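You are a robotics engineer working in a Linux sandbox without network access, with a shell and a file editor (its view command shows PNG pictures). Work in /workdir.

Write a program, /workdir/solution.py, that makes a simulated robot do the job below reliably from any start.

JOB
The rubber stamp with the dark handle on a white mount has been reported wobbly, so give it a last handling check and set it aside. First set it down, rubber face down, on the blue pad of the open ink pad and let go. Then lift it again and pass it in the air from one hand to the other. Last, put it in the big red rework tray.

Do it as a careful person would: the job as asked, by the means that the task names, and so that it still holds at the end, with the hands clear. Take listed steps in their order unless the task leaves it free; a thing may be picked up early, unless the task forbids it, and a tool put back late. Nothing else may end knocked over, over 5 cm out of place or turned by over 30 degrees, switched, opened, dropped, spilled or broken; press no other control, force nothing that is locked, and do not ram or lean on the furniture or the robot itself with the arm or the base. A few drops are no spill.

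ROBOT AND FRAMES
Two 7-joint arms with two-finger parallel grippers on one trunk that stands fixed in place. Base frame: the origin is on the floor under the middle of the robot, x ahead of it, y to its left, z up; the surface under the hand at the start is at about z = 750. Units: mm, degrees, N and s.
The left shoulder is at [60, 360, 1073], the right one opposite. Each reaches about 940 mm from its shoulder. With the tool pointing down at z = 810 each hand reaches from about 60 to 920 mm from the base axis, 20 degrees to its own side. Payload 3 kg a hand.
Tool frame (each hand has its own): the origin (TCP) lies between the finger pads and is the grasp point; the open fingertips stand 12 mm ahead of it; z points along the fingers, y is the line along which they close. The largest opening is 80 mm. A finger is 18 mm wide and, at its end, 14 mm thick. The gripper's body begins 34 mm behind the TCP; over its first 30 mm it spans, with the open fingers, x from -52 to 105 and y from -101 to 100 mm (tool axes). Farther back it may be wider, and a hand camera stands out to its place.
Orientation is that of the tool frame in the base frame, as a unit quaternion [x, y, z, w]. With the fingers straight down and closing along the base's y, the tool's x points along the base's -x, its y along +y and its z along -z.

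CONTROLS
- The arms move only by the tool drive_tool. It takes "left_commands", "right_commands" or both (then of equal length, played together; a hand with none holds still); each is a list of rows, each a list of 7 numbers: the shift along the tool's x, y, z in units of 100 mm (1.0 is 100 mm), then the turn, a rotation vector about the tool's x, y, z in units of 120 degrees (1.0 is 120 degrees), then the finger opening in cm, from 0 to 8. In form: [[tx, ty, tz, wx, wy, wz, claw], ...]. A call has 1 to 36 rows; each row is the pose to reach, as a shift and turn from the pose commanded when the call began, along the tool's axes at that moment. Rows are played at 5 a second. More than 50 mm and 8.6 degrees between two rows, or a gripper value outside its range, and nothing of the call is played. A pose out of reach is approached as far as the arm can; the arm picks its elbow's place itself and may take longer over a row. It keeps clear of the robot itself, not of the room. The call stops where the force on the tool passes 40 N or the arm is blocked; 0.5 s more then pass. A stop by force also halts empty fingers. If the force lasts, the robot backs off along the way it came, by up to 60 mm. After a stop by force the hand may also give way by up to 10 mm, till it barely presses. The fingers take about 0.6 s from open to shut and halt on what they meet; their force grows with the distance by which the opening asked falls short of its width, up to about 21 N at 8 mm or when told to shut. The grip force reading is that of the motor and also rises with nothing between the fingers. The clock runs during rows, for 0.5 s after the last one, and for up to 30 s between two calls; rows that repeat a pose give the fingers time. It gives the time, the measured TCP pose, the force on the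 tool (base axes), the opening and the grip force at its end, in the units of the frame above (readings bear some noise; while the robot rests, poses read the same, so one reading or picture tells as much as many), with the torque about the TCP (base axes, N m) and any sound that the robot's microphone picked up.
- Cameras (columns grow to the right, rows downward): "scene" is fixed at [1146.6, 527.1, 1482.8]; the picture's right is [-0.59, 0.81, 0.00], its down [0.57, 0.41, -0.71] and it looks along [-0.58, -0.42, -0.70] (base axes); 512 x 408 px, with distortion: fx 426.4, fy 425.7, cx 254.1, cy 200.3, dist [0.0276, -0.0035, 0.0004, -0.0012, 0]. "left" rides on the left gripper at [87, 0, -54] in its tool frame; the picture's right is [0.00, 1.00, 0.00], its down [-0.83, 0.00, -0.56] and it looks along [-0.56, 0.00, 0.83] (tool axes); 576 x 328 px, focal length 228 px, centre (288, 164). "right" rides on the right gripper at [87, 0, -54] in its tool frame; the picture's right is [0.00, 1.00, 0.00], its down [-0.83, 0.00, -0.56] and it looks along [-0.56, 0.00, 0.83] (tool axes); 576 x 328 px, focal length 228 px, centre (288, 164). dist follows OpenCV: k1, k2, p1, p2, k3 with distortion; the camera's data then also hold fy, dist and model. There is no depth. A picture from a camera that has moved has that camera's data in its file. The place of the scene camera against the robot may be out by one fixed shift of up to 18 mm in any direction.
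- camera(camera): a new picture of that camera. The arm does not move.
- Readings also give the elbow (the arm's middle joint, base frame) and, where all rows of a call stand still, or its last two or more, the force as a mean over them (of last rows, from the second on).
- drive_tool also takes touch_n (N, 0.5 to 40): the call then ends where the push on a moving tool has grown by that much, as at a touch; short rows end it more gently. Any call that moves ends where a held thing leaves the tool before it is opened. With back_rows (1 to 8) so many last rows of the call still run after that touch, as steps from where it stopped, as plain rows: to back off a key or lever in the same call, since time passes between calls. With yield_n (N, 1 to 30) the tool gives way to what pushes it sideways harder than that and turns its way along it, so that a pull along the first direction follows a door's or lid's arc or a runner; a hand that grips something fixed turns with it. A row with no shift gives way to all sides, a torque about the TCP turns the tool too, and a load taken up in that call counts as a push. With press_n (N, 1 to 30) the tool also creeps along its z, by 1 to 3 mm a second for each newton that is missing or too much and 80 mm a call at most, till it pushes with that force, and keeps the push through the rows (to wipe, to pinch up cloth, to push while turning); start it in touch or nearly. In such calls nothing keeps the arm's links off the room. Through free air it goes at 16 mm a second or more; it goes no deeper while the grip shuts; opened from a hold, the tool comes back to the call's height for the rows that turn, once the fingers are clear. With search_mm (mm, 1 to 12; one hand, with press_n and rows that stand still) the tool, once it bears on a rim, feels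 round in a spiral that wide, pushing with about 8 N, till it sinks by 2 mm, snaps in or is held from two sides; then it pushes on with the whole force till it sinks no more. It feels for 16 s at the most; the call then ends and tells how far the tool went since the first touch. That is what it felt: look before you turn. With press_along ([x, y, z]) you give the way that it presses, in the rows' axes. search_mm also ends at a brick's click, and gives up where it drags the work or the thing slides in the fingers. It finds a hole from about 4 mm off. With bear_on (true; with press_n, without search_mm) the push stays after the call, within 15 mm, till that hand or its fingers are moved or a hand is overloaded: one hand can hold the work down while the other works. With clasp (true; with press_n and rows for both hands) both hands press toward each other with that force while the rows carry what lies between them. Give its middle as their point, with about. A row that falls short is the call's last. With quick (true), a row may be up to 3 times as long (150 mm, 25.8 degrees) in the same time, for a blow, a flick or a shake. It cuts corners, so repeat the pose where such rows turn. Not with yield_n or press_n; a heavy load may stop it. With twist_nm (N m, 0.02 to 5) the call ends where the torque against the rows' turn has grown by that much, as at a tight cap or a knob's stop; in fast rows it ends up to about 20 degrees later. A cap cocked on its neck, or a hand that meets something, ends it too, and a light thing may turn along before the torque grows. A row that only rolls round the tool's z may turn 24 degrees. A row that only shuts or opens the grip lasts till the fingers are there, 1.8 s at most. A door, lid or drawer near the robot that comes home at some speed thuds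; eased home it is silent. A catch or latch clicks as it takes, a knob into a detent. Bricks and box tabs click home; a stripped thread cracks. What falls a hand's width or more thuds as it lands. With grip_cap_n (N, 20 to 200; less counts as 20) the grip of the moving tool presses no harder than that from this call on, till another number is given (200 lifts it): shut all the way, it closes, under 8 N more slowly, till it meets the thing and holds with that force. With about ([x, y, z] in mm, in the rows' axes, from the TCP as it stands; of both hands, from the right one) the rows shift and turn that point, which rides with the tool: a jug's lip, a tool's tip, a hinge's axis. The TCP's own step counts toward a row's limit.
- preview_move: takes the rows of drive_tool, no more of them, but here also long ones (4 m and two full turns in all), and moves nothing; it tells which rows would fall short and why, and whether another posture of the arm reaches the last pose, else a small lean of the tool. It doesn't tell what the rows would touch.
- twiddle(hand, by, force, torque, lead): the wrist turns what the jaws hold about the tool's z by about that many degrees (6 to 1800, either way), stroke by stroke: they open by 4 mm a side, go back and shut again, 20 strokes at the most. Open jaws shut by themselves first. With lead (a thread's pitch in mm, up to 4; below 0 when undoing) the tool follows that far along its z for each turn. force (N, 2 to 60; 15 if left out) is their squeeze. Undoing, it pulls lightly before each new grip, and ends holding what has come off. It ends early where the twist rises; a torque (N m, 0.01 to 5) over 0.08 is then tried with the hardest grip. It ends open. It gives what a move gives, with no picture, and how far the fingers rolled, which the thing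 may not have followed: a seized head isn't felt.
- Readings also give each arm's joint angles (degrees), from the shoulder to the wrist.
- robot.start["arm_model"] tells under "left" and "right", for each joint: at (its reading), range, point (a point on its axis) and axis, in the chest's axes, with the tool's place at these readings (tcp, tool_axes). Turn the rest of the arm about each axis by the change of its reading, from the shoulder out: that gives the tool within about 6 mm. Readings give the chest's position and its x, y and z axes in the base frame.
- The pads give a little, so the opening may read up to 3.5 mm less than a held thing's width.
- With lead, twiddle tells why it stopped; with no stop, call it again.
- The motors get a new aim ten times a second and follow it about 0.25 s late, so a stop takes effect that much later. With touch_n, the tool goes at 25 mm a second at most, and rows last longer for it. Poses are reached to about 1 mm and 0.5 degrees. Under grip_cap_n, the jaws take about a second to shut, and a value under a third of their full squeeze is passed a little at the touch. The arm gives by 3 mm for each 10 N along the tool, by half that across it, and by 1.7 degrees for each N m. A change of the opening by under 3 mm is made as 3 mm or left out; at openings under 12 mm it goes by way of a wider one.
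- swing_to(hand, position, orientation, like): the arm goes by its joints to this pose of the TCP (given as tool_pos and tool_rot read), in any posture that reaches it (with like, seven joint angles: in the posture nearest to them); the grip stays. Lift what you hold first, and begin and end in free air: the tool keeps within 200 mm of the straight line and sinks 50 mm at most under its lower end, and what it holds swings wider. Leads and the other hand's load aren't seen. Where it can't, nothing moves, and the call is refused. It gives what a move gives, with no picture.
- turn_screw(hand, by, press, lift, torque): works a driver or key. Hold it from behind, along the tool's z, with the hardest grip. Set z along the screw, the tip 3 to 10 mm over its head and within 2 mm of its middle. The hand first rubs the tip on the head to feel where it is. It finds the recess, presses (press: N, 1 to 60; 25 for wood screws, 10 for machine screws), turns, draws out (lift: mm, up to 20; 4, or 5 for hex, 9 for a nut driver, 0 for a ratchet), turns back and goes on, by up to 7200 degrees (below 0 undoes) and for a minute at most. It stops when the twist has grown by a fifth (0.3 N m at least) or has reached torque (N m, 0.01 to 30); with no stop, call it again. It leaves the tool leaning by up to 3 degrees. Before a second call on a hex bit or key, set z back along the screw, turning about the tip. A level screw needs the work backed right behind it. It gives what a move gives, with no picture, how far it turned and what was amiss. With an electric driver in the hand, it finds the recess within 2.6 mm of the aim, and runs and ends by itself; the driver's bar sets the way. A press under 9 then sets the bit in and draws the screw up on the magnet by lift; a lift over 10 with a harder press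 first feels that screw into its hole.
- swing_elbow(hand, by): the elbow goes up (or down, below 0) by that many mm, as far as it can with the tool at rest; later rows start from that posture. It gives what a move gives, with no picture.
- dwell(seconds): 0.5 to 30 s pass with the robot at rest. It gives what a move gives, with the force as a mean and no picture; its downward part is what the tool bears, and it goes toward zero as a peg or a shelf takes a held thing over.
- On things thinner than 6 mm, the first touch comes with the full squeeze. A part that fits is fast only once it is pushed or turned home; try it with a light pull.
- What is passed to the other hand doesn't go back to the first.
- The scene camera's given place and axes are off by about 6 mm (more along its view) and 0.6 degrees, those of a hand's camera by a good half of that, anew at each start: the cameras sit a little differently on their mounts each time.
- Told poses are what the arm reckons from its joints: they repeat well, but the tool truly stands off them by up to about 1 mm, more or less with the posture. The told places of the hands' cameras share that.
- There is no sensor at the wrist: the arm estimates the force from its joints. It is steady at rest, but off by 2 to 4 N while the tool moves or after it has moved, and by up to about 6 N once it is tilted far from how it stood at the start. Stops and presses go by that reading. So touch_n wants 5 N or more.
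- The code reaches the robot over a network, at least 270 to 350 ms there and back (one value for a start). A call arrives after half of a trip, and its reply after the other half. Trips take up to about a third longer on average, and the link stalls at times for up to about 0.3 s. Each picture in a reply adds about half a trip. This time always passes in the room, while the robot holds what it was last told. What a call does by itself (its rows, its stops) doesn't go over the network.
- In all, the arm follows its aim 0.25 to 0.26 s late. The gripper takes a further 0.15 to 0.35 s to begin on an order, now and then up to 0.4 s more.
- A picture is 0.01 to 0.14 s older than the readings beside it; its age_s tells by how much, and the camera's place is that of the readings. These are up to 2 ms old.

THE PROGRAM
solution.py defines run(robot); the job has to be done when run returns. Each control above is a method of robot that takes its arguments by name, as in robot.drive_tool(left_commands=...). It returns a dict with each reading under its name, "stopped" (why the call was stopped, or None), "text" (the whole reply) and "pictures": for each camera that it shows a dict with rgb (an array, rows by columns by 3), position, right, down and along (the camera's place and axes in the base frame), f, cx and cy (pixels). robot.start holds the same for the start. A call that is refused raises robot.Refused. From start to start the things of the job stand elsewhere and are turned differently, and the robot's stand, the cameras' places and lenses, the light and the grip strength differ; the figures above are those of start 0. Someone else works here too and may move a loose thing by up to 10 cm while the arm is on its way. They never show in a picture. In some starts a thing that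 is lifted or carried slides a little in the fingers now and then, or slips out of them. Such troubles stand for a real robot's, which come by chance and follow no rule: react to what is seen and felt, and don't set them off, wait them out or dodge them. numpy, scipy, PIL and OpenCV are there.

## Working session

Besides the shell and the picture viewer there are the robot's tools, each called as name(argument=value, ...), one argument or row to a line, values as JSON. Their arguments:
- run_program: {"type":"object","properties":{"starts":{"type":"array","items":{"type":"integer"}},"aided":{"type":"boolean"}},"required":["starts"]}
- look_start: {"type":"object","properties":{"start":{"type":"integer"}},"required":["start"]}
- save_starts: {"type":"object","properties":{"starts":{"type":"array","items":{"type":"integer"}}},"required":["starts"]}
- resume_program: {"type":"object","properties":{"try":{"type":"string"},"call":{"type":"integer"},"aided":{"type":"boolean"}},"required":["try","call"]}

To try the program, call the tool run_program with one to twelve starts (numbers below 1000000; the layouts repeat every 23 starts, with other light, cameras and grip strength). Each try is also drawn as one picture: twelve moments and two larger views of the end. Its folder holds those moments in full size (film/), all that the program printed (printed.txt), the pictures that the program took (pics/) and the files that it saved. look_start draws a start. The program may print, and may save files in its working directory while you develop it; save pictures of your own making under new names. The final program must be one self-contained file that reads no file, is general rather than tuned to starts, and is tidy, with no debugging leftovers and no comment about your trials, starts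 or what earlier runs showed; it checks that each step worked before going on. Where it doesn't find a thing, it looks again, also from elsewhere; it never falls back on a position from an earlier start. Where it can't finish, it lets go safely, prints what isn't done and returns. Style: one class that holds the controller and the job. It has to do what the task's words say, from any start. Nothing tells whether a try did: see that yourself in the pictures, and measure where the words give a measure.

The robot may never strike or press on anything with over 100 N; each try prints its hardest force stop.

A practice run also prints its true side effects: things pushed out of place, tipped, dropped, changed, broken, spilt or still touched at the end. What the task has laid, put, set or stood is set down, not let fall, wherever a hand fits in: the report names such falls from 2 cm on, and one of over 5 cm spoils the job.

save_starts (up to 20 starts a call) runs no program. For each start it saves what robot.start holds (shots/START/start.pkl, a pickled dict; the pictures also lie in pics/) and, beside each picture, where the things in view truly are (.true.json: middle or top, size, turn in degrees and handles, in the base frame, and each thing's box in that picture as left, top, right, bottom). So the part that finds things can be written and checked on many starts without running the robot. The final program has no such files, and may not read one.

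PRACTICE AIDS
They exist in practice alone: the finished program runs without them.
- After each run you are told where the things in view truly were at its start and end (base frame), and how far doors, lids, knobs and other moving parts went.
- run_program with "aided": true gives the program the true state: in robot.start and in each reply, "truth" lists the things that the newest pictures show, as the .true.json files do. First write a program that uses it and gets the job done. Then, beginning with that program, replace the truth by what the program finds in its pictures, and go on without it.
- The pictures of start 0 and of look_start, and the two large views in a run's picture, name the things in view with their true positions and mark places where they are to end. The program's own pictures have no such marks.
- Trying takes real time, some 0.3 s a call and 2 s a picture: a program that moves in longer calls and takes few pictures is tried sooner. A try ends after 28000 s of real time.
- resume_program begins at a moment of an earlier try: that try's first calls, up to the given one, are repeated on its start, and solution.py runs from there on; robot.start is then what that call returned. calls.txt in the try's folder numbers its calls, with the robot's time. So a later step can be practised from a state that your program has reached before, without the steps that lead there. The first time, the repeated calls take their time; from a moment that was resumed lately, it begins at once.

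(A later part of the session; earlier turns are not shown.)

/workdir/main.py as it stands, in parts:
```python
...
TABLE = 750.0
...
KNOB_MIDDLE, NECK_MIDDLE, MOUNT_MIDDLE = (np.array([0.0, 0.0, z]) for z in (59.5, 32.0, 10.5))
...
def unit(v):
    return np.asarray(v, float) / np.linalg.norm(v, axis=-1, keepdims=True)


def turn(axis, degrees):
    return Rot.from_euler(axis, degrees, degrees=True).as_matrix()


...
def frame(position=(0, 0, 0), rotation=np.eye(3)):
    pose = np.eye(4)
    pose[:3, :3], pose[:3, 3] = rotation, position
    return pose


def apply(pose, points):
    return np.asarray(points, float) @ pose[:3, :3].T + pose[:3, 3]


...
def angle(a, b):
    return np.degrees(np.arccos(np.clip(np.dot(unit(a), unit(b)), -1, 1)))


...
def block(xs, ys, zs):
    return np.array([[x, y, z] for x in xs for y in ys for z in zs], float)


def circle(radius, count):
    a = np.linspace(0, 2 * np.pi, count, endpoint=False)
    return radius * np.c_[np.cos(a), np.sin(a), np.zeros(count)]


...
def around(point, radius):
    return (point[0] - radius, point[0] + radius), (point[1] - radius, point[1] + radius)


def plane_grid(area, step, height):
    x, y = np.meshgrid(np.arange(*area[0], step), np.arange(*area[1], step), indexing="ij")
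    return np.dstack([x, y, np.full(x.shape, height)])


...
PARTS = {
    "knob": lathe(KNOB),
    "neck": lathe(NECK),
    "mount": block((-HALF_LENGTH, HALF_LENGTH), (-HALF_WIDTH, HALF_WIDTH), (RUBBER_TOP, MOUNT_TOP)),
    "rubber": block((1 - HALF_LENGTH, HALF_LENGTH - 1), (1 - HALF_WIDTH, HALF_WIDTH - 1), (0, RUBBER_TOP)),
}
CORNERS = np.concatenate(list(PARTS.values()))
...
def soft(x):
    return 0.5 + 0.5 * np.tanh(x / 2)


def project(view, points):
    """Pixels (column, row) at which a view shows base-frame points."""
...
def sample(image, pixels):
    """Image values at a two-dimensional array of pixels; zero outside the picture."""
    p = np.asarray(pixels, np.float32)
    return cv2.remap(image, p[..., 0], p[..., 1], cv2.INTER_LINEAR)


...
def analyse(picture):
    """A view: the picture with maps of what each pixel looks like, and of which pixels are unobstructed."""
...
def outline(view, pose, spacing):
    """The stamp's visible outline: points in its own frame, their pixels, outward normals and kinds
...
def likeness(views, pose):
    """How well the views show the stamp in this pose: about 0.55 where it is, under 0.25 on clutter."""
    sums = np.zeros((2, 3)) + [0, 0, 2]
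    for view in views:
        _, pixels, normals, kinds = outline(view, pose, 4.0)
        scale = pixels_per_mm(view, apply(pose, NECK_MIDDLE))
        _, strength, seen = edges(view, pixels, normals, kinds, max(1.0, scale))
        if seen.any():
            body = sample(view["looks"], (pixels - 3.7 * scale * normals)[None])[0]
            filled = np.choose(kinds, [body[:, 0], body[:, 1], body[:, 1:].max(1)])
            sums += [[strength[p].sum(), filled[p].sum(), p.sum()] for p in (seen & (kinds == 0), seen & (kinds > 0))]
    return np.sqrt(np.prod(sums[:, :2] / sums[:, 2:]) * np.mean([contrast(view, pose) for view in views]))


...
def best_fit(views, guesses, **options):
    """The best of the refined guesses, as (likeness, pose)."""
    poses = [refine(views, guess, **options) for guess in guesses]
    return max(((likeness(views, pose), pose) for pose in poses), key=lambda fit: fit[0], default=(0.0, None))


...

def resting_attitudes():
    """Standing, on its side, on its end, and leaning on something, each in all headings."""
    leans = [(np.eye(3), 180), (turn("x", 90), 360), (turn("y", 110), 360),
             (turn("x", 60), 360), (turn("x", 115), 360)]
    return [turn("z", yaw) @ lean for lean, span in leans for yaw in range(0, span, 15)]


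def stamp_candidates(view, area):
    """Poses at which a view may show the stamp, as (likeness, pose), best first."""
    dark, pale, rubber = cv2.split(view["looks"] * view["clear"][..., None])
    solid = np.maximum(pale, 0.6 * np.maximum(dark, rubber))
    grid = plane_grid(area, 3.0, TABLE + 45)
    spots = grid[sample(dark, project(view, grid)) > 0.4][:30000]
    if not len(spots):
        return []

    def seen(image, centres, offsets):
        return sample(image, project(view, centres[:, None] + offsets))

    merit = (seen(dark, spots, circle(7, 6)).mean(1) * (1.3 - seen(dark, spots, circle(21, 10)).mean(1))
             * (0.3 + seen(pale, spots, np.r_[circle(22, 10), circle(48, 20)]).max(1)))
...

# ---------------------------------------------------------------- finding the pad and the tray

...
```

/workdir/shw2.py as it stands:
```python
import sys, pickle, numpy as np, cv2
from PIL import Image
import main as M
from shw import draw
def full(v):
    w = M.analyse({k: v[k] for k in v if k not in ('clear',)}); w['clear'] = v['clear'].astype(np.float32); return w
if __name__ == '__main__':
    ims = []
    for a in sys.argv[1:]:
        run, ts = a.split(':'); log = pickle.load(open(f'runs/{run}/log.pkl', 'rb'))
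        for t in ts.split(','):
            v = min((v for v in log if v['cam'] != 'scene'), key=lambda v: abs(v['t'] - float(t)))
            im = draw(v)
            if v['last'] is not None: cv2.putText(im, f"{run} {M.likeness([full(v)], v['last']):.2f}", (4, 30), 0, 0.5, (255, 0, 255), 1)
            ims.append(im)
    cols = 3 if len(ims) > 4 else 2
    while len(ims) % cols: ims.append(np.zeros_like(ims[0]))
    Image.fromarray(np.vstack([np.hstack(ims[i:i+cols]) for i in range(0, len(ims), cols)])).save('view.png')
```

View /workdir/view.png

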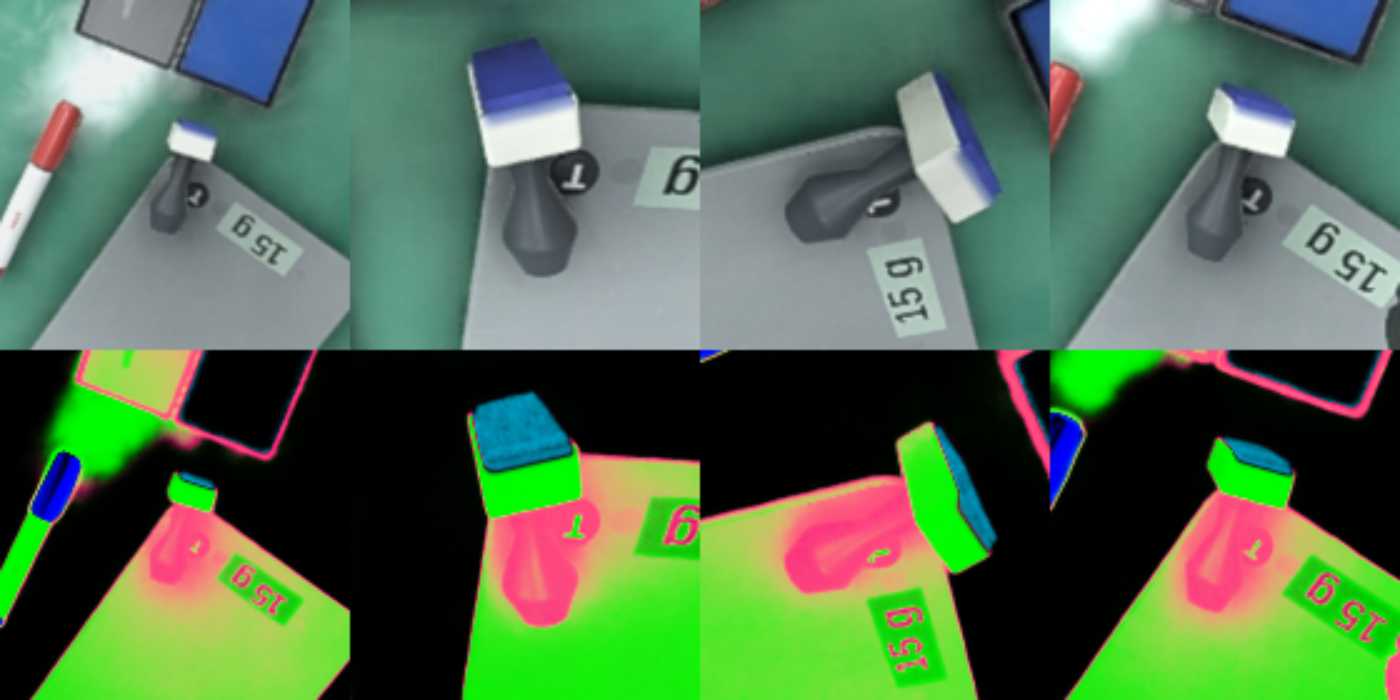

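```bash
cd /workdir && cp main.py main_v3.py && cat > t8.py <<'E'
import pickle, numpy as np, glob, sys, re, os, importlib
os.environ['OMP_NUM_THREADS'] = '1'
import cv2; cv2.setNumThreads(1)
from multiprocessing import Pool
def load(M, v):
    w = M.analyse({k: v[k] for k in v if k not in ('clear',)}); w['clear'] = v['clear'].astype(np.float32); return w
def collect():
    out = []
    for run in sorted(glob.glob('runs/01[0-9]*')):
        log = [v for v in pickle.load(open(run + '/log.pkl', 'rb')) if v['cam'] != 'scene']
        lines = [(float(l.split()[0]), l.split()[2]) for l in open(run + '/trace.txt') if re.match(r'\s*[\d.]+ > ', l)]
        seen = {}
        for (t, name), (t1, _) in zip(lines, lines[1:]):
            if name not in ('examine', 'find_stamp'): continue
            for v in log:
                if not (t + 0.1 < v['t'] <= t1 + 0.06) or not v['truth'] or v['truth']['centre'][2] < 700: continue
                c = np.array(v['truth']['centre'])
                if np.linalg.norm(c[:2] - v['position'][:2]) > 260: continue
                key = tuple(np.round(c / 15))
                seen[key] = seen.get(key, 0) + 1
                if seen[key] > 4 or (v['truth']['tilt'] < 5 and seen[key] > 1): continue
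                out.append((run[5:], v))
    return out
def job(a):
    mod, (run, v) = a
    M = importlib.import_module(mod)
    c = np.array(v['truth']['centre']); w = load(M, v)
    f = M.stamp_candidates(w, M.BENCH if v['position'][2] > 1060 else M.around(c, 140))
    good = [s for s, p in f[:6] if np.linalg.norm(M.apply(p, (0, 0, 37)) - c) < 14 and abs(M.angle(p[:3, 2], M.UP) - v['truth']['tilt']) < 14]
    bad = [s for s, p in f if np.linalg.norm(M.apply(p, (0, 0, 37)) - c) > 60]
    return max(good, default=0), max(bad, default=0)
if __name__ == '__main__':
    if not os.path.exists('views.pkl'): pickle.dump(collect(), open('views.pkl', 'wb'))
    V = pickle.load(open('views.pkl', 'rb')); print(len(V))
    R = {}
    for mod in sys.argv[1:]:
        fn = f'res_{mod}.pkl'
        if os.path.exists(fn) and os.path.getmtime(fn) > os.path.getmtime(mod + '.py'): r = pickle.load(open(fn, 'rb'))
        else:
            r = np.array(Pool(os.cpu_count()).map(job, [(mod, x) for x in V], 4)); pickle.dump(r, open(fn, 'wb'))
        R[mod] = r
        print(mod, 'missed', (r[:, 0] == 0).sum(), 'weak', (r[:, 0] < 0.25).sum(), 'mean', r[:, 0].mean().round(3), 'clutter', np.percentile(r[:, 1], [50, 90, 100]).round(2))
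    for i, (run, v) in enumerate(V):
        g = [R[m][i, 0] for m in R]
        if min(g) < 0.25: print(run, v['t'], v['truth']['centre'], v['truth']['tilt'], np.round(g, 2))
E
python3 - <<'E'
s = open('/workdir/main.py').read()
a = s.replace('''    leans = [(np.eye(3), 180), (turn("x", 90), 360), (turn("y", 110), 360),
             (turn("x", 60), 360), (turn("x", 115), 360)]''', '''    leans = [(np.eye(3), 180), (turn("x", 90), 360), (turn("y", 110), 360),
             (turn("x", 60), 360), (turn("x", 115), 360), (turn("y", 85), 360)]''')
open('/workdir/ma.py','w').write(a)
b = a.replace('''    solid = np.maximum(pale, 0.6''', '''    dark = dark * soft((cv2.GaussianBlur(view["tone"][..., 0], (0, 0), 12) - view["tone"][..., 0] + 0.1) / 0.12).clip(0.3)
    solid = np.maximum(pale, 0.6''').replace('> 0.4][:30000]', '> 0.25][:30000]')
open('/workdir/mb.py','w').write(b)
E
nproc; time python3 t8.py main_v3 ma mb
```

```text
2
499
main_v3 missed 27 weak 36 mean 0.489 clutter [0.13 0.19 0.3 ]
ma missed 25 weak 35 mean 0.49 clutter [0.13 0.2  0.3 ]
mb missed 27 weak 36 mean 0.488 clutter [0.12 0.2  0.3 ]
011_start14 89.2 [574.0, -33.0, 771.0] 110 [0. 0. 0.]
011_start14 92.5 [574.0, -33.0, 771.0] 110 [0.43 0.   0.  ]
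011_start15 96.5 [380.0, -49.0, 773.0] 105 [0. 0. 0.]
011_start15 100.3 [380.0, -49.0, 773.0] 105 [0. 0. 0.]
011_start15 103.8 [380.0, -49.0, 773.0] 105 [0. 0. 0.]
011_start15 106.8 [380.0, -49.0, 773.0] 105 [0. 0. 0.]
011_start19 258.8 [486.0, -51.0, 778.0] 124 [0. 0. 0.]
011_start21 238.1 [565.0, 101.0, 781.0] 89 [0. 0. 0.]
011_start21 242.2 [565.0, 101.0, 781.0] 89 [0.14 0.14 0.16]
011_start21 245.9 [565.0, 101.0, 781.0] 89 [0.21 0.21 0.  ]
011_start21 249.9 [565.0, 101.0, 781.0] 89 [0.   0.31 0.  ]
012_start23 138.9 [490.0, 104.0, 772.0] 102 [0.15 0.15 0.19]
012_start23 147.6 [490.0, 104.0, 772.0] 102 [0. 0. 0.]
012_start26 79.8 [514.0, -188.0, 771.0] 110 [0.23 0.23 0.23]
012_start27 42.2 [520.0, -255.0, 772.0] 74 [0.41 0.41 0.  ]
012_start31 193.9 [498.0, -84.0, 771.0] 110 [0.18 0.18 0.18]
012_start31 218.7 [498.0, -84.0, 771.0] 110 [0. 0. 0.]
012_start31 222.7 [498.0, -84.0, 771.0] 110 [0. 0. 0.]
012_start32 186.0 [600.0, 27.0, 773.0] 114 [0. 0. 0.]
012_start32 190.9 [600.0, 27.0, 773.0] 114 [0. 0. 0.]
012_start32 194.6 [600.0, 27.0, 773.0] 114 [0.   0.   0.27]
012_start32 199.6 [600.0, 27.0, 773.0] 114 [0. 0. 0.]
012_start32 346.7 [609.0, 259.0, 767.0] 89 [0.58 0.58 0.  ]
012_start33 247.8 [647.0, 388.0, 775.0] 110 [0.36 0.   0.36]
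012_start33 313.9 [615.0, 376.0, 775.0] 110 [0.   0.   0.33]
012_start33 321.7 [615.0, 376.0, 775.0] 110 [0. 0. 0.]
012_start33 324.7 [615.0, 376.0, 775.0] 110 [0. 0. 0.]
012_start43 349.9 [477.0, 402.0, 775.0] 110 [0.18 0.18 0.18]
013_start24 67.5 [460.0, 57.0, 778.0] 124 [0. 0. 0.]
013_start24 75.6 [460.0, 57.0, 778.0] 124 [0. 0. 0.]
013_start32 68.3 [559.0, 83.0, 779.0] 125 [0. 0. 0.]
013_start32 72.7 [559.0, 83.0, 779.0] 125 [0. 0. 0.]
013_start32 76.5 [559.0, 83.0, 779.0] 125 [0. 0. 0.]
013_start32 80.1 [559.0, 83.0, 779.0] 125 [0. 0. 0.]
013_start34 108.3 [539.0, -95.0, 771.0] 110 [0.38 0.38 0.  ]
013_start34 217.5 [572.0, 189.0, 791.0] 0 [0.23 0.23 0.23]
013_start34 265.8 [593.0, 282.0, 791.0] 0 [0.22 0.22 0.22]
013_start36 99.1 [645.0, -463.0, 771.0] 110 [0.1 0.1 0.1]
013_start43 66.8 [540.0, -4.0, 781.0] 87 [0.   0.38 0.38]
013_start43 71.4 [540.0, -4.0, 781.0] 87 [0.   0.22 0.15]
013_start43 78.9 [540.0, -4.0, 781.0] 87 [0.   0.29 0.3 ]
real	4m14.025s
user	8m9.491s
sys	0m8.342s
```

```bash
cd /workdir && cat > t9.py <<'E'
import pickle, numpy as np, cv2, ma as M
from t8 import load
from PIL import Image
V = pickle.load(open('views.pkl','rb')); r = pickle.load(open('res_ma.pkl','rb'))
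ims=[]
for (run,v),x in zip(V,r):
    if x[0] > 0: continue
    w = load(M, v); c3 = np.array(v['truth']['centre'])
    f = M.stamp_candidates(w, M.BENCH if v['position'][2] > 1060 else M.around(c3, 140))
    im = np.ascontiguousarray(w['rgb']).copy()
    if f:
        _, px, _, _ = M.outline(w, f[0][1], 3.0)
        for p in px: cv2.circle(im, (int(round(p[0])), int(round(p[1]))), 0, (255,255,0), -1)
    c = M.project(w, c3).astype(int)
    im = np.pad(im, ((200,200),(200,200),(0,0)))
    a = np.ascontiguousarray(im[max(0,c[1]+130):c[1]+270, max(0,c[0]+130):c[0]+270])
    a = cv2.resize(a, (224,224)) if a.size else np.zeros((224,224,3),np.uint8)
    cv2.putText(a, f"{run[1:3]}_{run[9:]} {v['t']:.0f} {f[0][0] if f else 0:.2f}", (2,12), 0, 0.45, (255,0,255), 1)
    ims.append(a)
while len(ims)%7: ims.append(np.zeros_like(ims[0]))
Image.fromarray(np.vstack([np.hstack(ims[i:i+7]) for i in range(0,len(ims),7)])).save('view.png')
E
python3 t9.py
```

```text
(no output)
```

View /workdir/view.png

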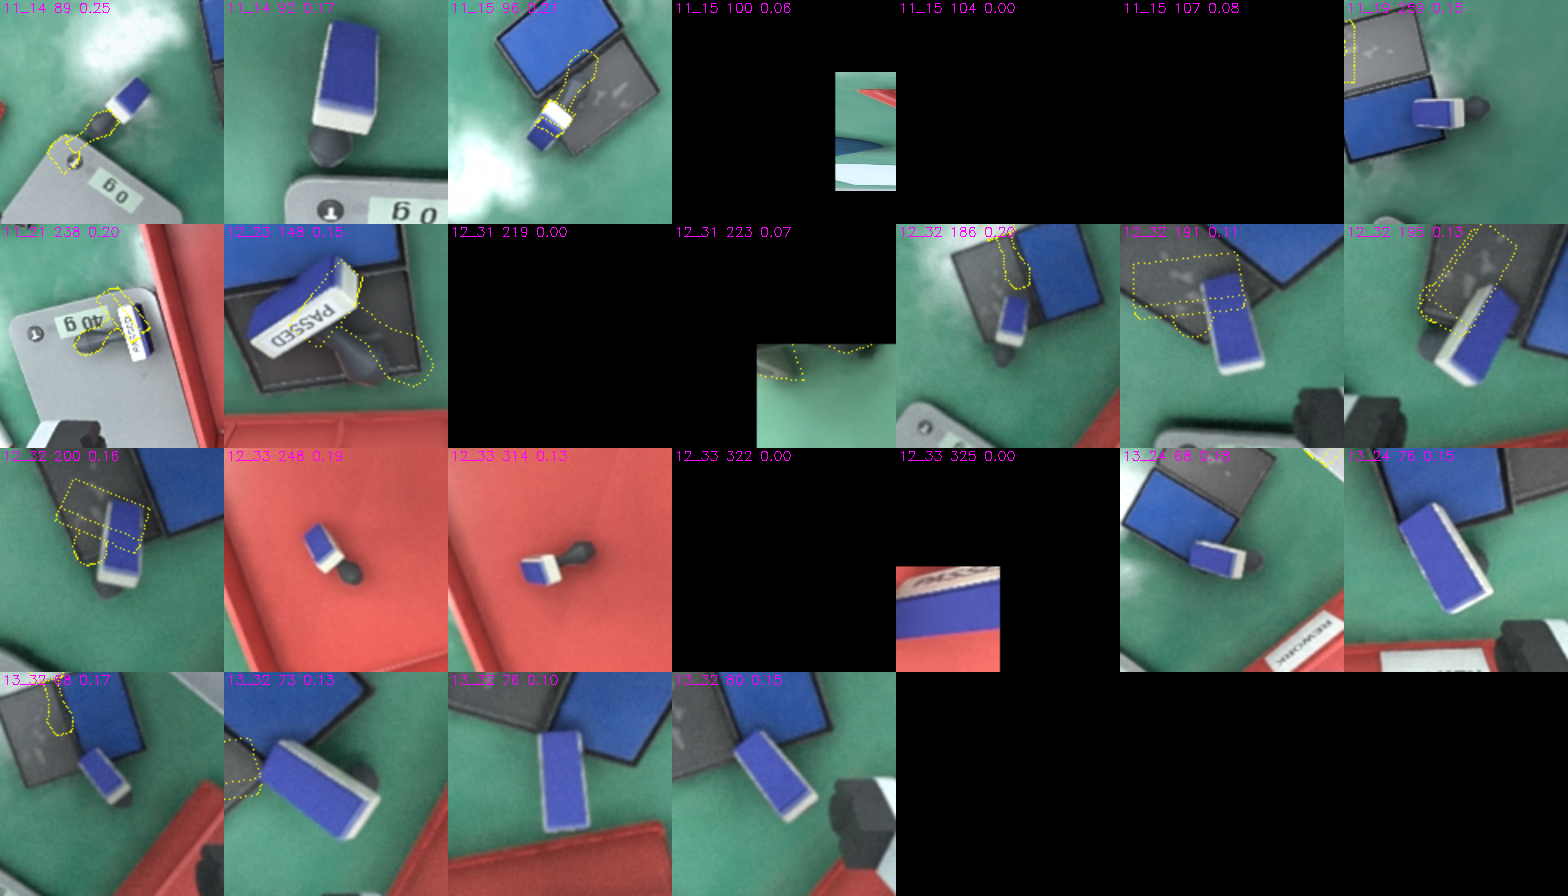

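```bash
cd /workdir && python3 - <<'E'
s = open('main.py').read()
i = s.index('def resting_attitudes'); j = s.index('# ---------------------------------------------------------------- finding the pad')
new = '''def attitudes(*leans):
    """The stamp leaning about its x or y axis by so many degrees, each in all headings."""
    return [turn("z", yaw) @ turn(axis, degrees)
            for axis, degrees in leans for yaw in range(0, 360 if degrees else 180, 15)]


def rough_poses(view, area, colour, anchor, body, rotations):
    """Guesses at the stamp's pose, best first. Each puts its anchor point on a spot of some colour, and is
    judged by that colour at the body's points and by a pale mount."""
    dark, pale, rubber = cv2.split(view["looks"] * view["clear"][..., None])
    solid = np.maximum(pale, 0.6 * np.maximum(dark, rubber))
    grid = plane_grid(area, 3.0, TABLE + 45)
    spots = grid[sample(colour, project(view, grid)) > 0.4][:30000]
    if not len(spots):
        return []

    def seen(image, centres, offsets):
        return sample(image, project(view, centres[:, None] + offsets))

    merit = (seen(colour, spots, circle(7, 6)).mean(1) * (1.3 - seen(colour, spots, circle(21, 10)).mean(1))
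             * (0.3 + seen(pale, spots, np.r_[circle(22, 10), circle(48, 20)]).max(1)))
    order = np.argsort(-merit)[:500]
    spots, merit = spots[order], merit[order]
    rays = spots - view["position"]
    core = block((-23, -12, 12, 23), (-7, 7), (7, 14))
    guesses = []
    for rotation in rotations:
        mount = PARTS["mount"] @ rotation.T
        halo = mount + unit((mount - mount.mean(0)) * [1, 1, 0] + 1e-6) * 9
        rise = TABLE + 5 + (anchor - CORNERS).dot(rotation[2]).max() - view["position"][2]
        origins = view["position"] + rays * rise / rays[:, 2:] - rotation @ anchor
        scores = (merit * (0.2 + seen(colour, origins, body @ rotation.T).mean(1))
                  * seen(solid, origins, core @ rotation.T).mean(1) ** 2 * (1.3 - seen(solid, origins, halo).mean(1)))
        for _ in range(3):
            best = scores.argmax()
            guesses.append((scores[best], frame(origins[best], rotation), spots[best]))
            scores[np.linalg.norm(spots - spots[best], axis=1) < 30] = 0
    poses, taken = [], []
    for score, pose, spot in sorted(guesses, key=lambda guess: -guess[0]):
        if score > 0 and len(poses) < 30 and sum(np.linalg.norm(spot - other) < 30 for other in taken) < 8:
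            poses.append(pose)
            taken.append(spot)
    return poses


def stamp_candidates(view, area):
    """Poses at which a view may show the stamp, as (likeness, pose), best first. They start from the dark
    knob, and from the rubber face for a stamp that lies on its handle."""
    dark, _, rubber = cv2.split(view["looks"] * view["clear"][..., None])
    stem, face = block((0,), (0,), (26, 34, 42, 50, 68)), block((-23, -12, 12, 23), (-8, 8), (0,))
    poses = rough_poses(view, area, dark, KNOB_MIDDLE, stem,
                        attitudes(("x", 0), ("x", 60), ("x", 90), ("x", 115), ("y", 85), ("y", 110)))
    poses += rough_poses(view, area, np.maximum(0, 2 * rubber - 1), np.zeros(3), face,
                         attitudes(("x", 115), ("y", 110), ("y", 125)))[:12]
    found = [best_fit([view], [pose], stiffness=(0.02, 0.02, 0.15, 4, 4, 1)) for pose in poses]
    return sorted(found, key=lambda fit: -fit[0])


'''
s = s[:i] + new + s[j:]
open('mb.py','w').write(s)
open('mc.py','w').write(s.replace("sums = np.zeros((2, 3)) + [0, 0, 2]", "sums = np.array([[0.4, 1, 2], [0, 0, 2]])"))
E
time python3 t8.py main_v3 ma mb mc
```

```text
499
main_v3 missed 27 weak 36 mean 0.489 clutter [0.13 0.19 0.3 ]
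ma missed 25 weak 35 mean 0.49 clutter [0.13 0.2  0.3 ]
mb missed 20 weak 28 mean 0.496 clutter [0.13 0.2  0.3 ]
mc missed 19 weak 28 mean 0.51 clutter [0.14 0.21 0.31]
011_start14 89.2 [574.0, -33.0, 771.0] 110 [0. 0. 0. 0.]
011_start14 92.5 [574.0, -33.0, 771.0] 110 [0.43 0.   0.33 0.35]
011_start15 96.5 [380.0, -49.0, 773.0] 105 [0. 0. 0. 0.]
011_start15 100.3 [380.0, -49.0, 773.0] 105 [0. 0. 0. 0.]
011_start15 103.8 [380.0, -49.0, 773.0] 105 [0. 0. 0. 0.]
011_start15 106.8 [380.0, -49.0, 773.0] 105 [0. 0. 0. 0.]
011_start15 385.0 [613.0, 342.0, 767.0] 89 [0.36 0.36 0.   0.  ]
011_start19 258.8 [486.0, -51.0, 778.0] 124 [0.   0.   0.49 0.51]
011_start21 238.1 [565.0, 101.0, 781.0] 89 [0. 0. 0. 0.]
011_start21 242.2 [565.0, 101.0, 781.0] 89 [0.14 0.14 0.14 0.15]
011_start21 245.9 [565.0, 101.0, 781.0] 89 [0.21 0.21 0.21 0.22]
011_start21 249.9 [565.0, 101.0, 781.0] 89 [0.   0.31 0.31 0.31]
012_start23 138.9 [490.0, 104.0, 772.0] 102 [0.15 0.15 0.15 0.16]
012_start23 147.6 [490.0, 104.0, 772.0] 102 [0. 0. 0. 0.]
012_start26 79.8 [514.0, -188.0, 771.0] 110 [0.23 0.23 0.55 0.57]
012_start31 193.9 [498.0, -84.0, 771.0] 110 [0.18 0.18 0.18 0.18]
012_start31 218.7 [498.0, -84.0, 771.0] 110 [0. 0. 0. 0.]
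012_start31 222.7 [498.0, -84.0, 771.0] 110 [0. 0. 0. 0.]
012_start32 186.0 [600.0, 27.0, 773.0] 114 [0. 0. 0. 0.]
012_start32 190.9 [600.0, 27.0, 773.0] 114 [0. 0. 0. 0.]
012_start32 194.6 [600.0, 27.0, 773.0] 114 [0. 0. 0. 0.]
012_start32 199.6 [600.0, 27.0, 773.0] 114 [0. 0. 0. 0.]
012_start33 247.8 [647.0, 388.0, 775.0] 110 [0.36 0.   0.3  0.32]
012_start33 313.9 [615.0, 376.0, 775.0] 110 [0.   0.   0.36 0.38]
012_start33 321.7 [615.0, 376.0, 775.0] 110 [0. 0. 0. 0.]
012_start33 324.7 [615.0, 376.0, 775.0] 110 [0.   0.   0.   0.13]
012_start43 349.9 [477.0, 402.0, 775.0] 110 [0.18 0.18 0.19 0.2 ]
013_start24 67.5 [460.0, 57.0, 778.0] 124 [0.   0.   0.51 0.53]
013_start24 75.6 [460.0, 57.0, 778.0] 124 [0.   0.   0.38 0.43]
013_start32 68.3 [559.0, 83.0, 779.0] 125 [0. 0. 0. 0.]
013_start32 72.7 [559.0, 83.0, 779.0] 125 [0. 0. 0. 0.]
013_start32 76.5 [559.0, 83.0, 779.0] 125 [0. 0. 0. 0.]
013_start32 80.1 [559.0, 83.0, 779.0] 125 [0. 0. 0. 0.]
013_start34 217.5 [572.0, 189.0, 791.0] 0 [0.23 0.23 0.23 0.25]
013_start34 265.8 [593.0, 282.0, 791.0] 0 [0.22 0.22 0.22 0.24]
013_start36 99.1 [645.0, -463.0, 771.0] 110 [0.1  0.1  0.4  0.41]
013_start43 66.8 [540.0, -4.0, 781.0] 87 [0.   0.38 0.38 0.39]
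013_start43 71.4 [540.0, -4.0, 781.0] 87 [0.   0.22 0.22 0.23]
013_start43 78.9 [540.0, -4.0, 781.0] 87 [0.   0.29 0.29 0.3 ]
real	3m47.609s
user	7m23.227s
sys	0m6.849s
```

```bash
cd /workdir && cat > t9.py <<'E'
import pickle, numpy as np, cv2, sys, importlib
M = importlib.import_module(sys.argv[1])
from t8 import load
from PIL import Image
V = pickle.load(open('views.pkl','rb'))
want = [('013_start32',68.3),('013_start32',72.7),('013_start32',80.1),('012_start32',190.9),('012_start32',199.6),('011_start14',89.2),('012_start23',147.6)]
ims=[]
for run,v in V:
    if (run, v['t']) not in want: continue
    w = load(M, v); c3 = np.array(v['truth']['centre'])
    f = M.stamp_candidates(w, M.BENCH if v['position'][2] > 1060 else M.around(c3, 140))
    print(run, v['t'], c3, v['truth']['tilt'], [(round(float(s),2), (M.apply(p,(0,0,37))-c3).round().tolist(), round(M.angle(p[:3,2], M.UP))) for s,p in f if np.linalg.norm(M.apply(p,(0,0,37))-c3) < 45][:4])
    im = np.ascontiguousarray(w['rgb']).copy()
    c = M.project(w, c3).astype(int)
    col=[]
    for im in (im, (w['looks']*255).astype(np.uint8)):
        im = np.pad(im, ((200,200),(200,200),(0,0)))
        col.append(cv2.resize(np.ascontiguousarray(im[max(0,c[1]+130):c[1]+270, max(0,c[0]+130):c[0]+270]), (224,224)))
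    ims.append(np.vstack(col))
Image.fromarray(np.hstack(ims)).save('view.png')
E
python3 t9.py mc
```

```text
011_start14 89.2 [574. -33. 771.] 110 [(0.26, [37.0, -10.0, 5.0], 103), (0.24, [35.0, -9.0, 15.0], 91), (0.21, [8.0, -3.0, 19.0], 4), (0.2, [34.0, -3.0, 11.0], 69)]
012_start23 147.6 [490. 104. 772.] 102 [(0.16, [-19.0, -7.0, 7.0], 84), (0.16, [30.0, 9.0, 4.0], 111), (0.15, [27.0, 10.0, 3.0], 109), (0.15, [-5.0, -13.0, 15.0], 81)]
012_start32 190.9 [600.  27. 773.] 114 [(0.09, [-24.0, -31.0, 1.0], 113)]
012_start32 199.6 [600.  27. 773.] 114 [(0.17, [-12.0, -24.0, 2.0], 124), (0.15, [-13.0, -28.0, 2.0], 115), (0.12, [-13.0, -29.0, 5.0], 121), (0.09, [-21.0, -33.0, 17.0], 2)]
013_start32 68.3 [559.  83. 779.] 125 []
013_start32 72.7 [559.  83. 779.] 125 []
013_start32 80.1 [559.  83. 779.] 125 []
```

View /workdir/view.png

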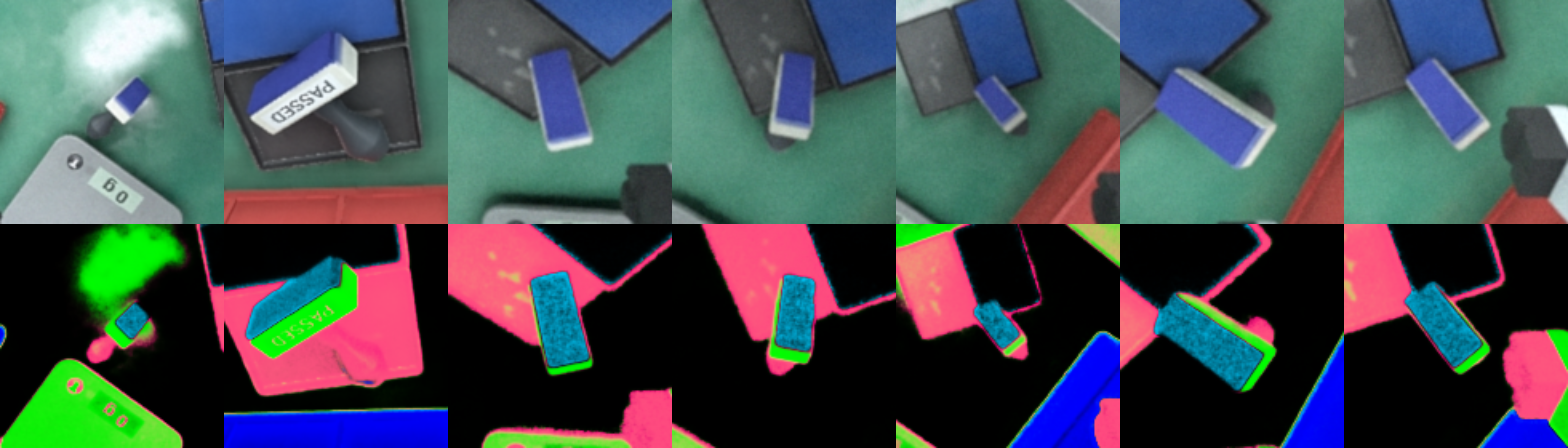

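```bash
cd /workdir && sed -i 's/np.maximum(0, 2 \* rubber - 1)/np.clip(2 * (rubber - dark), 0, 1)/' mc.py && python3 t9.py mc && python3 t8.py main_v3 mc | awk 'NR<4 || $NF+0 < 0.25'
```

```text
011_start14 89.2 [574. -33. 771.] 110 [(0.45, [1.0, -1.0, -0.0], 110), (0.45, [1.0, -1.0, -0.0], 110), (0.29, [1.0, -1.0, 10.0], 120), (0.28, [1.0, -1.0, 10.0], 119)]
012_start23 147.6 [490. 104. 772.] 102 [(0.31, [-0.0, -1.0, 3.0], 102), (0.31, [0.0, 1.0, -0.0], 101), (0.17, [33.0, 5.0, 3.0], 108), (0.16, [-19.0, -7.0, 7.0], 84)]
012_start32 190.9 [600.  27. 773.] 114 [(0.1, [-37.0, -16.0, -2.0], 106), (0.09, [-24.0, -31.0, 1.0], 113), (0.09, [-34.0, -9.0, 2.0], 102), (0.07, [-29.0, -21.0, 0.0], 98)]
012_start32 199.6 [600.  27. 773.] 114 [(0.23, [3.0, 0.0, 1.0], 112), (0.17, [-12.0, -24.0, 2.0], 124), (0.15, [-13.0, -28.0, 2.0], 115), (0.12, [-13.0, -29.0, 5.0], 121)]
013_start32 68.3 [559.  83. 779.] 125 [(0.3, [1.0, 3.0, 6.0], 133), (0.11, [-1.0, 8.0, -2.0], 119), (0.04, [6.0, 15.0, -2.0], 108), (0.04, [2.0, 12.0, -2.0], 113)]
013_start32 72.7 [559.  83. 779.] 125 [(0.27, [0.0, 3.0, -4.0], 127), (0.21, [-1.0, 2.0, -4.0], 128), (0.05, [-37.0, -11.0, -5.0], 118), (0.04, [-33.0, -8.0, -4.0], 108)]
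013_start32 80.1 [559.  83. 779.] 125 [(0.12, [-0.0, 2.0, -5.0], 115), (0.11, [-2.0, 0.0, -2.0], 116), (0.07, [-27.0, -10.0, -3.0], 112), (0.06, [-12.0, -35.0, 2.0], 134)]
499
main_v3 missed 27 weak 36 mean 0.489 clutter [0.13 0.19 0.3 ]
mc missed 12 weak 21 mean 0.516 clutter [0.14 0.21 0.31]
011_start15 100.3 [380.0, -49.0, 773.0] 105 [0. 0.]
011_start15 103.8 [380.0, -49.0, 773.0] 105 [0. 0.]
011_start15 106.8 [380.0, -49.0, 773.0] 105 [0. 0.]
011_start15 385.0 [613.0, 342.0, 767.0] 89 [0.36 0.  ]
011_start21 238.1 [565.0, 101.0, 781.0] 89 [0. 0.]
011_start21 242.2 [565.0, 101.0, 781.0] 89 [0.14 0.15]
011_start21 245.9 [565.0, 101.0, 781.0] 89 [0.21 0.22]
012_start23 138.9 [490.0, 104.0, 772.0] 102 [0.15 0.3 ]
012_start30 279.4 [751.0, 418.0, 767.0] 89 [0.5 0. ]
012_start31 218.7 [498.0, -84.0, 771.0] 110 [0. 0.]
012_start31 222.7 [498.0, -84.0, 771.0] 110 [0. 0.]
012_start32 190.9 [600.0, 27.0, 773.0] 114 [0. 0.]
012_start32 199.6 [600.0, 27.0, 773.0] 114 [0.   0.23]
012_start33 247.8 [647.0, 388.0, 775.0] 110 [0.36 0.  ]
012_start33 321.7 [615.0, 376.0, 775.0] 110 [0. 0.]
012_start33 324.7 [615.0, 376.0, 775.0] 110 [0. 0.]
012_start43 349.9 [477.0, 402.0, 775.0] 110 [0.18 0.2 ]
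013_start32 76.5 [559.0, 83.0, 779.0] 125 [0.   0.16]
013_start32 80.1 [559.0, 83.0, 779.0] 125 [0.   0.12]
013_start34 265.8 [593.0, 282.0, 791.0] 0 [0.22 0.24]
013_start43 71.4 [540.0, -4.0, 781.0] 87 [0.   0.23]
```

```bash
cd /workdir && sed -i "s/^want = .*/want = [('011_start15',385.0),('012_start30',279.4),('012_start33',247.8),('011_start21',238.1),('011_start21',242.2),('012_start43',349.9),('013_start34',265.8)]/" t9.py && python3 t9.py mc
```

```text
011_start15 385.0 [613. 342. 767.] 89 [(0.44, [-3.0, 1.0, 9.0], 114), (0.44, [-4.0, 0.0, 12.0], 113), (0.43, [-1.0, -0.0, 8.0], 112), (0.41, [-1.0, -1.0, 3.0], 104)]
011_start21 238.1 [565. 101. 781.] 89 [(0.21, [-9.0, -10.0, -12.0], 92), (0.19, [-8.0, -12.0, -13.0], 99), (0.19, [-9.0, -5.0, -0.0], 105), (0.18, [-7.0, 44.0, -6.0], 109)]
011_start21 242.2 [565. 101. 781.] 89 [(0.22, [-19.0, 2.0, 12.0], 91), (0.21, [-13.0, -2.0, -1.0], 70), (0.16, [-18.0, -19.0, 6.0], 11), (0.15, [-4.0, -5.0, -10.0], 87)]
012_start30 279.4 [751. 418. 767.] 89 [(0.57, [2.0, 0.0, 3.0], 119), (0.56, [3.0, -0.0, 2.0], 118), (0.55, [3.0, -1.0, 2.0], 117), (0.54, [3.0, -1.0, 3.0], 117)]
012_start33 247.8 [647. 388. 775.] 110 [(0.1, [4.0, 7.0, 17.0], 7), (0.09, [1.0, 11.0, 17.0], 8), (0.08, [-1.0, 10.0, 17.0], 4), (0.07, [-0.0, 9.0, 17.0], 5)]
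012_start43 349.9 [477. 402. 775.] 110 [(0.2, [1.0, -0.0, -3.0], 110), (0.2, [1.0, -0.0, -3.0], 110), (0.2, [1.0, -0.0, -3.0], 110), (0.17, [5.0, -4.0, -9.0], 113)]
013_start34 265.8 [593. 282. 791.] 0 [(0.24, [-2.0, 2.0, -1.0], 1), (0.23, [-1.0, -1.0, -3.0], 2), (0.22, [-1.0, -1.0, -2.0], 2), (0.13, [-1.0, 4.0, -1.0], 4)]
```

View /workdir/view.png

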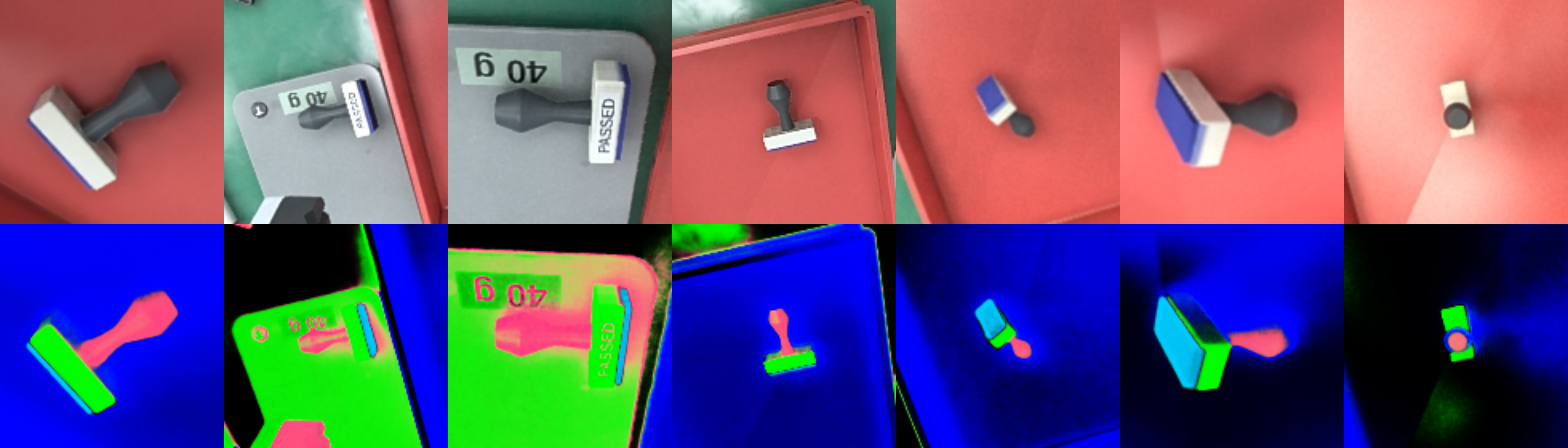

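```bash
cd /workdir && python3 - <<'E'
s = open('mc.py').read()
s = s.replace('''    dark, _, rubber = cv2.split(view["looks"] * view["clear"][..., None])
    stem''', '''    dark, pale, rubber = cv2.split(view["looks"] * view["clear"][..., None])
    underside = np.clip(rubber - dark, 0, 0.5) + np.minimum(rubber, pale).clip(0, 0.5)
    stem''').replace("np.clip(2 * (rubber - dark), 0, 1)", "underside")
open('md.py','w').write(s)
E
python3 t9.py md | cut -c1-140; python3 t8.py mc md | awk 'NR<4 || $NF+0 < 0.25'
```

```text
011_start15 385.0 [613. 342. 767.] 89 [(0.44, [-3.0, 0.0, 9.0], 114), (0.44, [-4.0, 0.0, 12.0], 113), (0.43, [-1.0, -0.0, 8.0], 112), (0.41,
011_start21 238.1 [565. 101. 781.] 89 [(0.21, [-9.0, -10.0, -12.0], 92), (0.19, [-8.0, -12.0, -13.0], 99), (0.19, [-9.0, -5.0, -0.0], 105), 
011_start21 242.2 [565. 101. 781.] 89 [(0.22, [-19.0, 2.0, 12.0], 91), (0.21, [-13.0, -2.0, -1.0], 70), (0.17, [-1.0, 4.0, -9.0], 102), (0.1
012_start30 279.4 [751. 418. 767.] 89 [(0.57, [2.0, 0.0, 3.0], 119), (0.56, [3.0, -0.0, 2.0], 118), (0.55, [3.0, -1.0, 2.0], 117), (0.54, [3
012_start33 247.8 [647. 388. 775.] 110 [(0.32, [2.0, -0.0, -2.0], 110), (0.3, [1.0, 1.0, -2.0], 110), (0.29, [1.0, 1.0, -2.0], 110), (0.1, [
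012_start43 349.9 [477. 402. 775.] 110 [(0.2, [6.0, -4.0, -10.0], 112), (0.2, [1.0, -0.0, -3.0], 110), (0.2, [1.0, -0.0, -3.0], 110), (0.2, 
013_start34 265.8 [593. 282. 791.] 0 [(0.24, [-2.0, 2.0, -1.0], 1), (0.23, [-1.0, -1.0, -3.0], 2), (0.22, [-1.0, -1.0, -2.0], 2), (0.13, [-1
499
mc missed 12 weak 21 mean 0.516 clutter [0.14 0.21 0.31]
md missed 12 weak 20 mean 0.516 clutter [0.14 0.21 0.31]
011_start15 100.3 [380.0, -49.0, 773.0] 105 [0. 0.]
011_start15 103.8 [380.0, -49.0, 773.0] 105 [0. 0.]
011_start15 106.8 [380.0, -49.0, 773.0] 105 [0. 0.]
011_start15 385.0 [613.0, 342.0, 767.0] 89 [0. 0.]
011_start21 238.1 [565.0, 101.0, 781.0] 89 [0. 0.]
011_start21 242.2 [565.0, 101.0, 781.0] 89 [0.15 0.17]
011_start21 245.9 [565.0, 101.0, 781.0] 89 [0.22 0.22]
012_start30 279.4 [751.0, 418.0, 767.0] 89 [0. 0.]
012_start31 218.7 [498.0, -84.0, 771.0] 110 [0. 0.]
012_start31 222.7 [498.0, -84.0, 771.0] 110 [0. 0.]
012_start32 190.9 [600.0, 27.0, 773.0] 114 [0. 0.]
012_start32 199.6 [600.0, 27.0, 773.0] 114 [0.23 0.  ]
012_start33 321.7 [615.0, 376.0, 775.0] 110 [0. 0.]
012_start33 324.7 [615.0, 376.0, 775.0] 110 [0. 0.]
012_start43 349.9 [477.0, 402.0, 775.0] 110 [0.2 0.2]
013_start32 76.5 [559.0, 83.0, 779.0] 125 [0.16 0.16]
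013_start32 80.1 [559.0, 83.0, 779.0] 125 [0.12 0.12]
013_start34 265.8 [593.0, 282.0, 791.0] 0 [0.24 0.24]
013_start43 71.4 [540.0, -4.0, 781.0] 87 [0.23 0.23]
```

```bash
cd /workdir && cp md.py main.py && time python3 t2.py "[0]" '011*' '012*' '013*' | cut -c1-150 | head -70
```

```text
SHADE 0
true
    117
    [0.24 0.32 0.38 0.55 0.64 0.67 0.68]
    [0.   0.18 0.33 0.51 0.61 0.64 0.64]
    [0.   0.73 0.93 0.99 1.   1.   1.  ]
    [-4.   -4.   -3.4  -2.    2.    3.68 15.  ]
wrongpose
    3
    [0.1  0.11 0.13 0.24 0.38 0.4  0.41]
    [0.   0.   0.   0.   0.29 0.35 0.36]
    [0.   0.   0.   0.   0.78 0.94 0.98]
    [-3.   -2.96 -2.8  -2.   -2.   -2.   -2.  ]
clutter
    46
    [0.05 0.05 0.07 0.1  0.2  0.23 0.26]
    [0.   0.   0.   0.02 0.14 0.16 0.17]
    [0.   0.   0.   0.22 0.5  0.57 0.57]
    [-26.  -23.3 -16.   -6.    6.    6.5  11. ]
clutter 011_start15 106.8 3 0.26 0.0 0.57 -12 [892.0, 65.0]
clutter 013_start43 131.3 3 0.23 0.16 0.47 -6 [726.0, -667.0]
clutter 012_start29 2247.6 3 0.22 0.16 0.42 2 [508.0, 342.0]
clutter 012_start29 148.8 3 0.21 0.13 0.55 -6 [793.0, -698.0]
clutter 013_start43 94.8 3 0.21 0.17 0.55 -15 [614.0, -664.0]
true 011_start15 132.1 3 0.35 0.33 0.8 -4 [415.0, -51.0]
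true 013_start43 78.9 3 0.35 0.0 0.0 -2 [503.0, -14.0]
true 013_start43 189.5 3 0.35 0.25 0.85 -1 [504.0, -14.0]
true 012_start33 261.9 3 0.34 0.26 1.0 2 [623.0, 364.0]
true 013_start32 68.3 3 0.34 0.18 0.98 -1 [550.0, 56.0]
true 013_start43 342.9 3 0.34 0.0 0.0 0 [504.0, -15.0]
true 012_start23 138.9 2 0.33 0.31 0.69 4 [511.0, 75.0]
true 013_start24 205.8 3 0.31 0.26 1.0 1 [474.0, 255.0]
true 012_start43 341.5 3 0.29 0.2 1.0 1 [454.0, 377.0]
true 013_start34 217.5 3 0.24 0.19 0.99 2 [572.0, 189.0]
wrongpose 012_start32 373.3 3 0.41 0.36 0.98 -2 [712.0, 220.0]
wrongpose 011_start15 118.0 3 0.24 0.0 0.0 -2 [412.0, -51.0]
wrongpose 012_start32 218.4 3 0.1 0.0 0.0 -3 [601.0, 13.0]
real	2m29.706s
user	4m35.264s
sys	0m1.849s
```

```bash
cd /workdir && cat main.py hook.py > solution.py && python3 -c "import solution" && rm -f trace.txt && cat summ2.py
```

```text
import sys, glob, re, collections
for d in sorted(glob.glob(f'runs/{sys.argv[1]}_*'), key=lambda d: int(d.split('start')[1].split('_')[0])):
    t = open(d + '/trace.txt').read().splitlines()
    steps = [l.split('> ')[1].split()[0] for l in t if ' > ' in l]
    end = [l for l in t if re.match(r'\s*\d+\.\d ', l)][-1].split()[0]
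    m = collections.defaultdict(list)
    for l in t:
        if '!!' in l: m[re.sub(r'.*Error\(.(the )?|.\)$', '', l)[:34]].append(round(float(l.split()[0])))
    print(d[9:], end + 's', ' '.join(f'{k[:5]}:{steps.count(k)}' for k in ('pick', 'examine', 'set_aside')), dict(m) or '')
```

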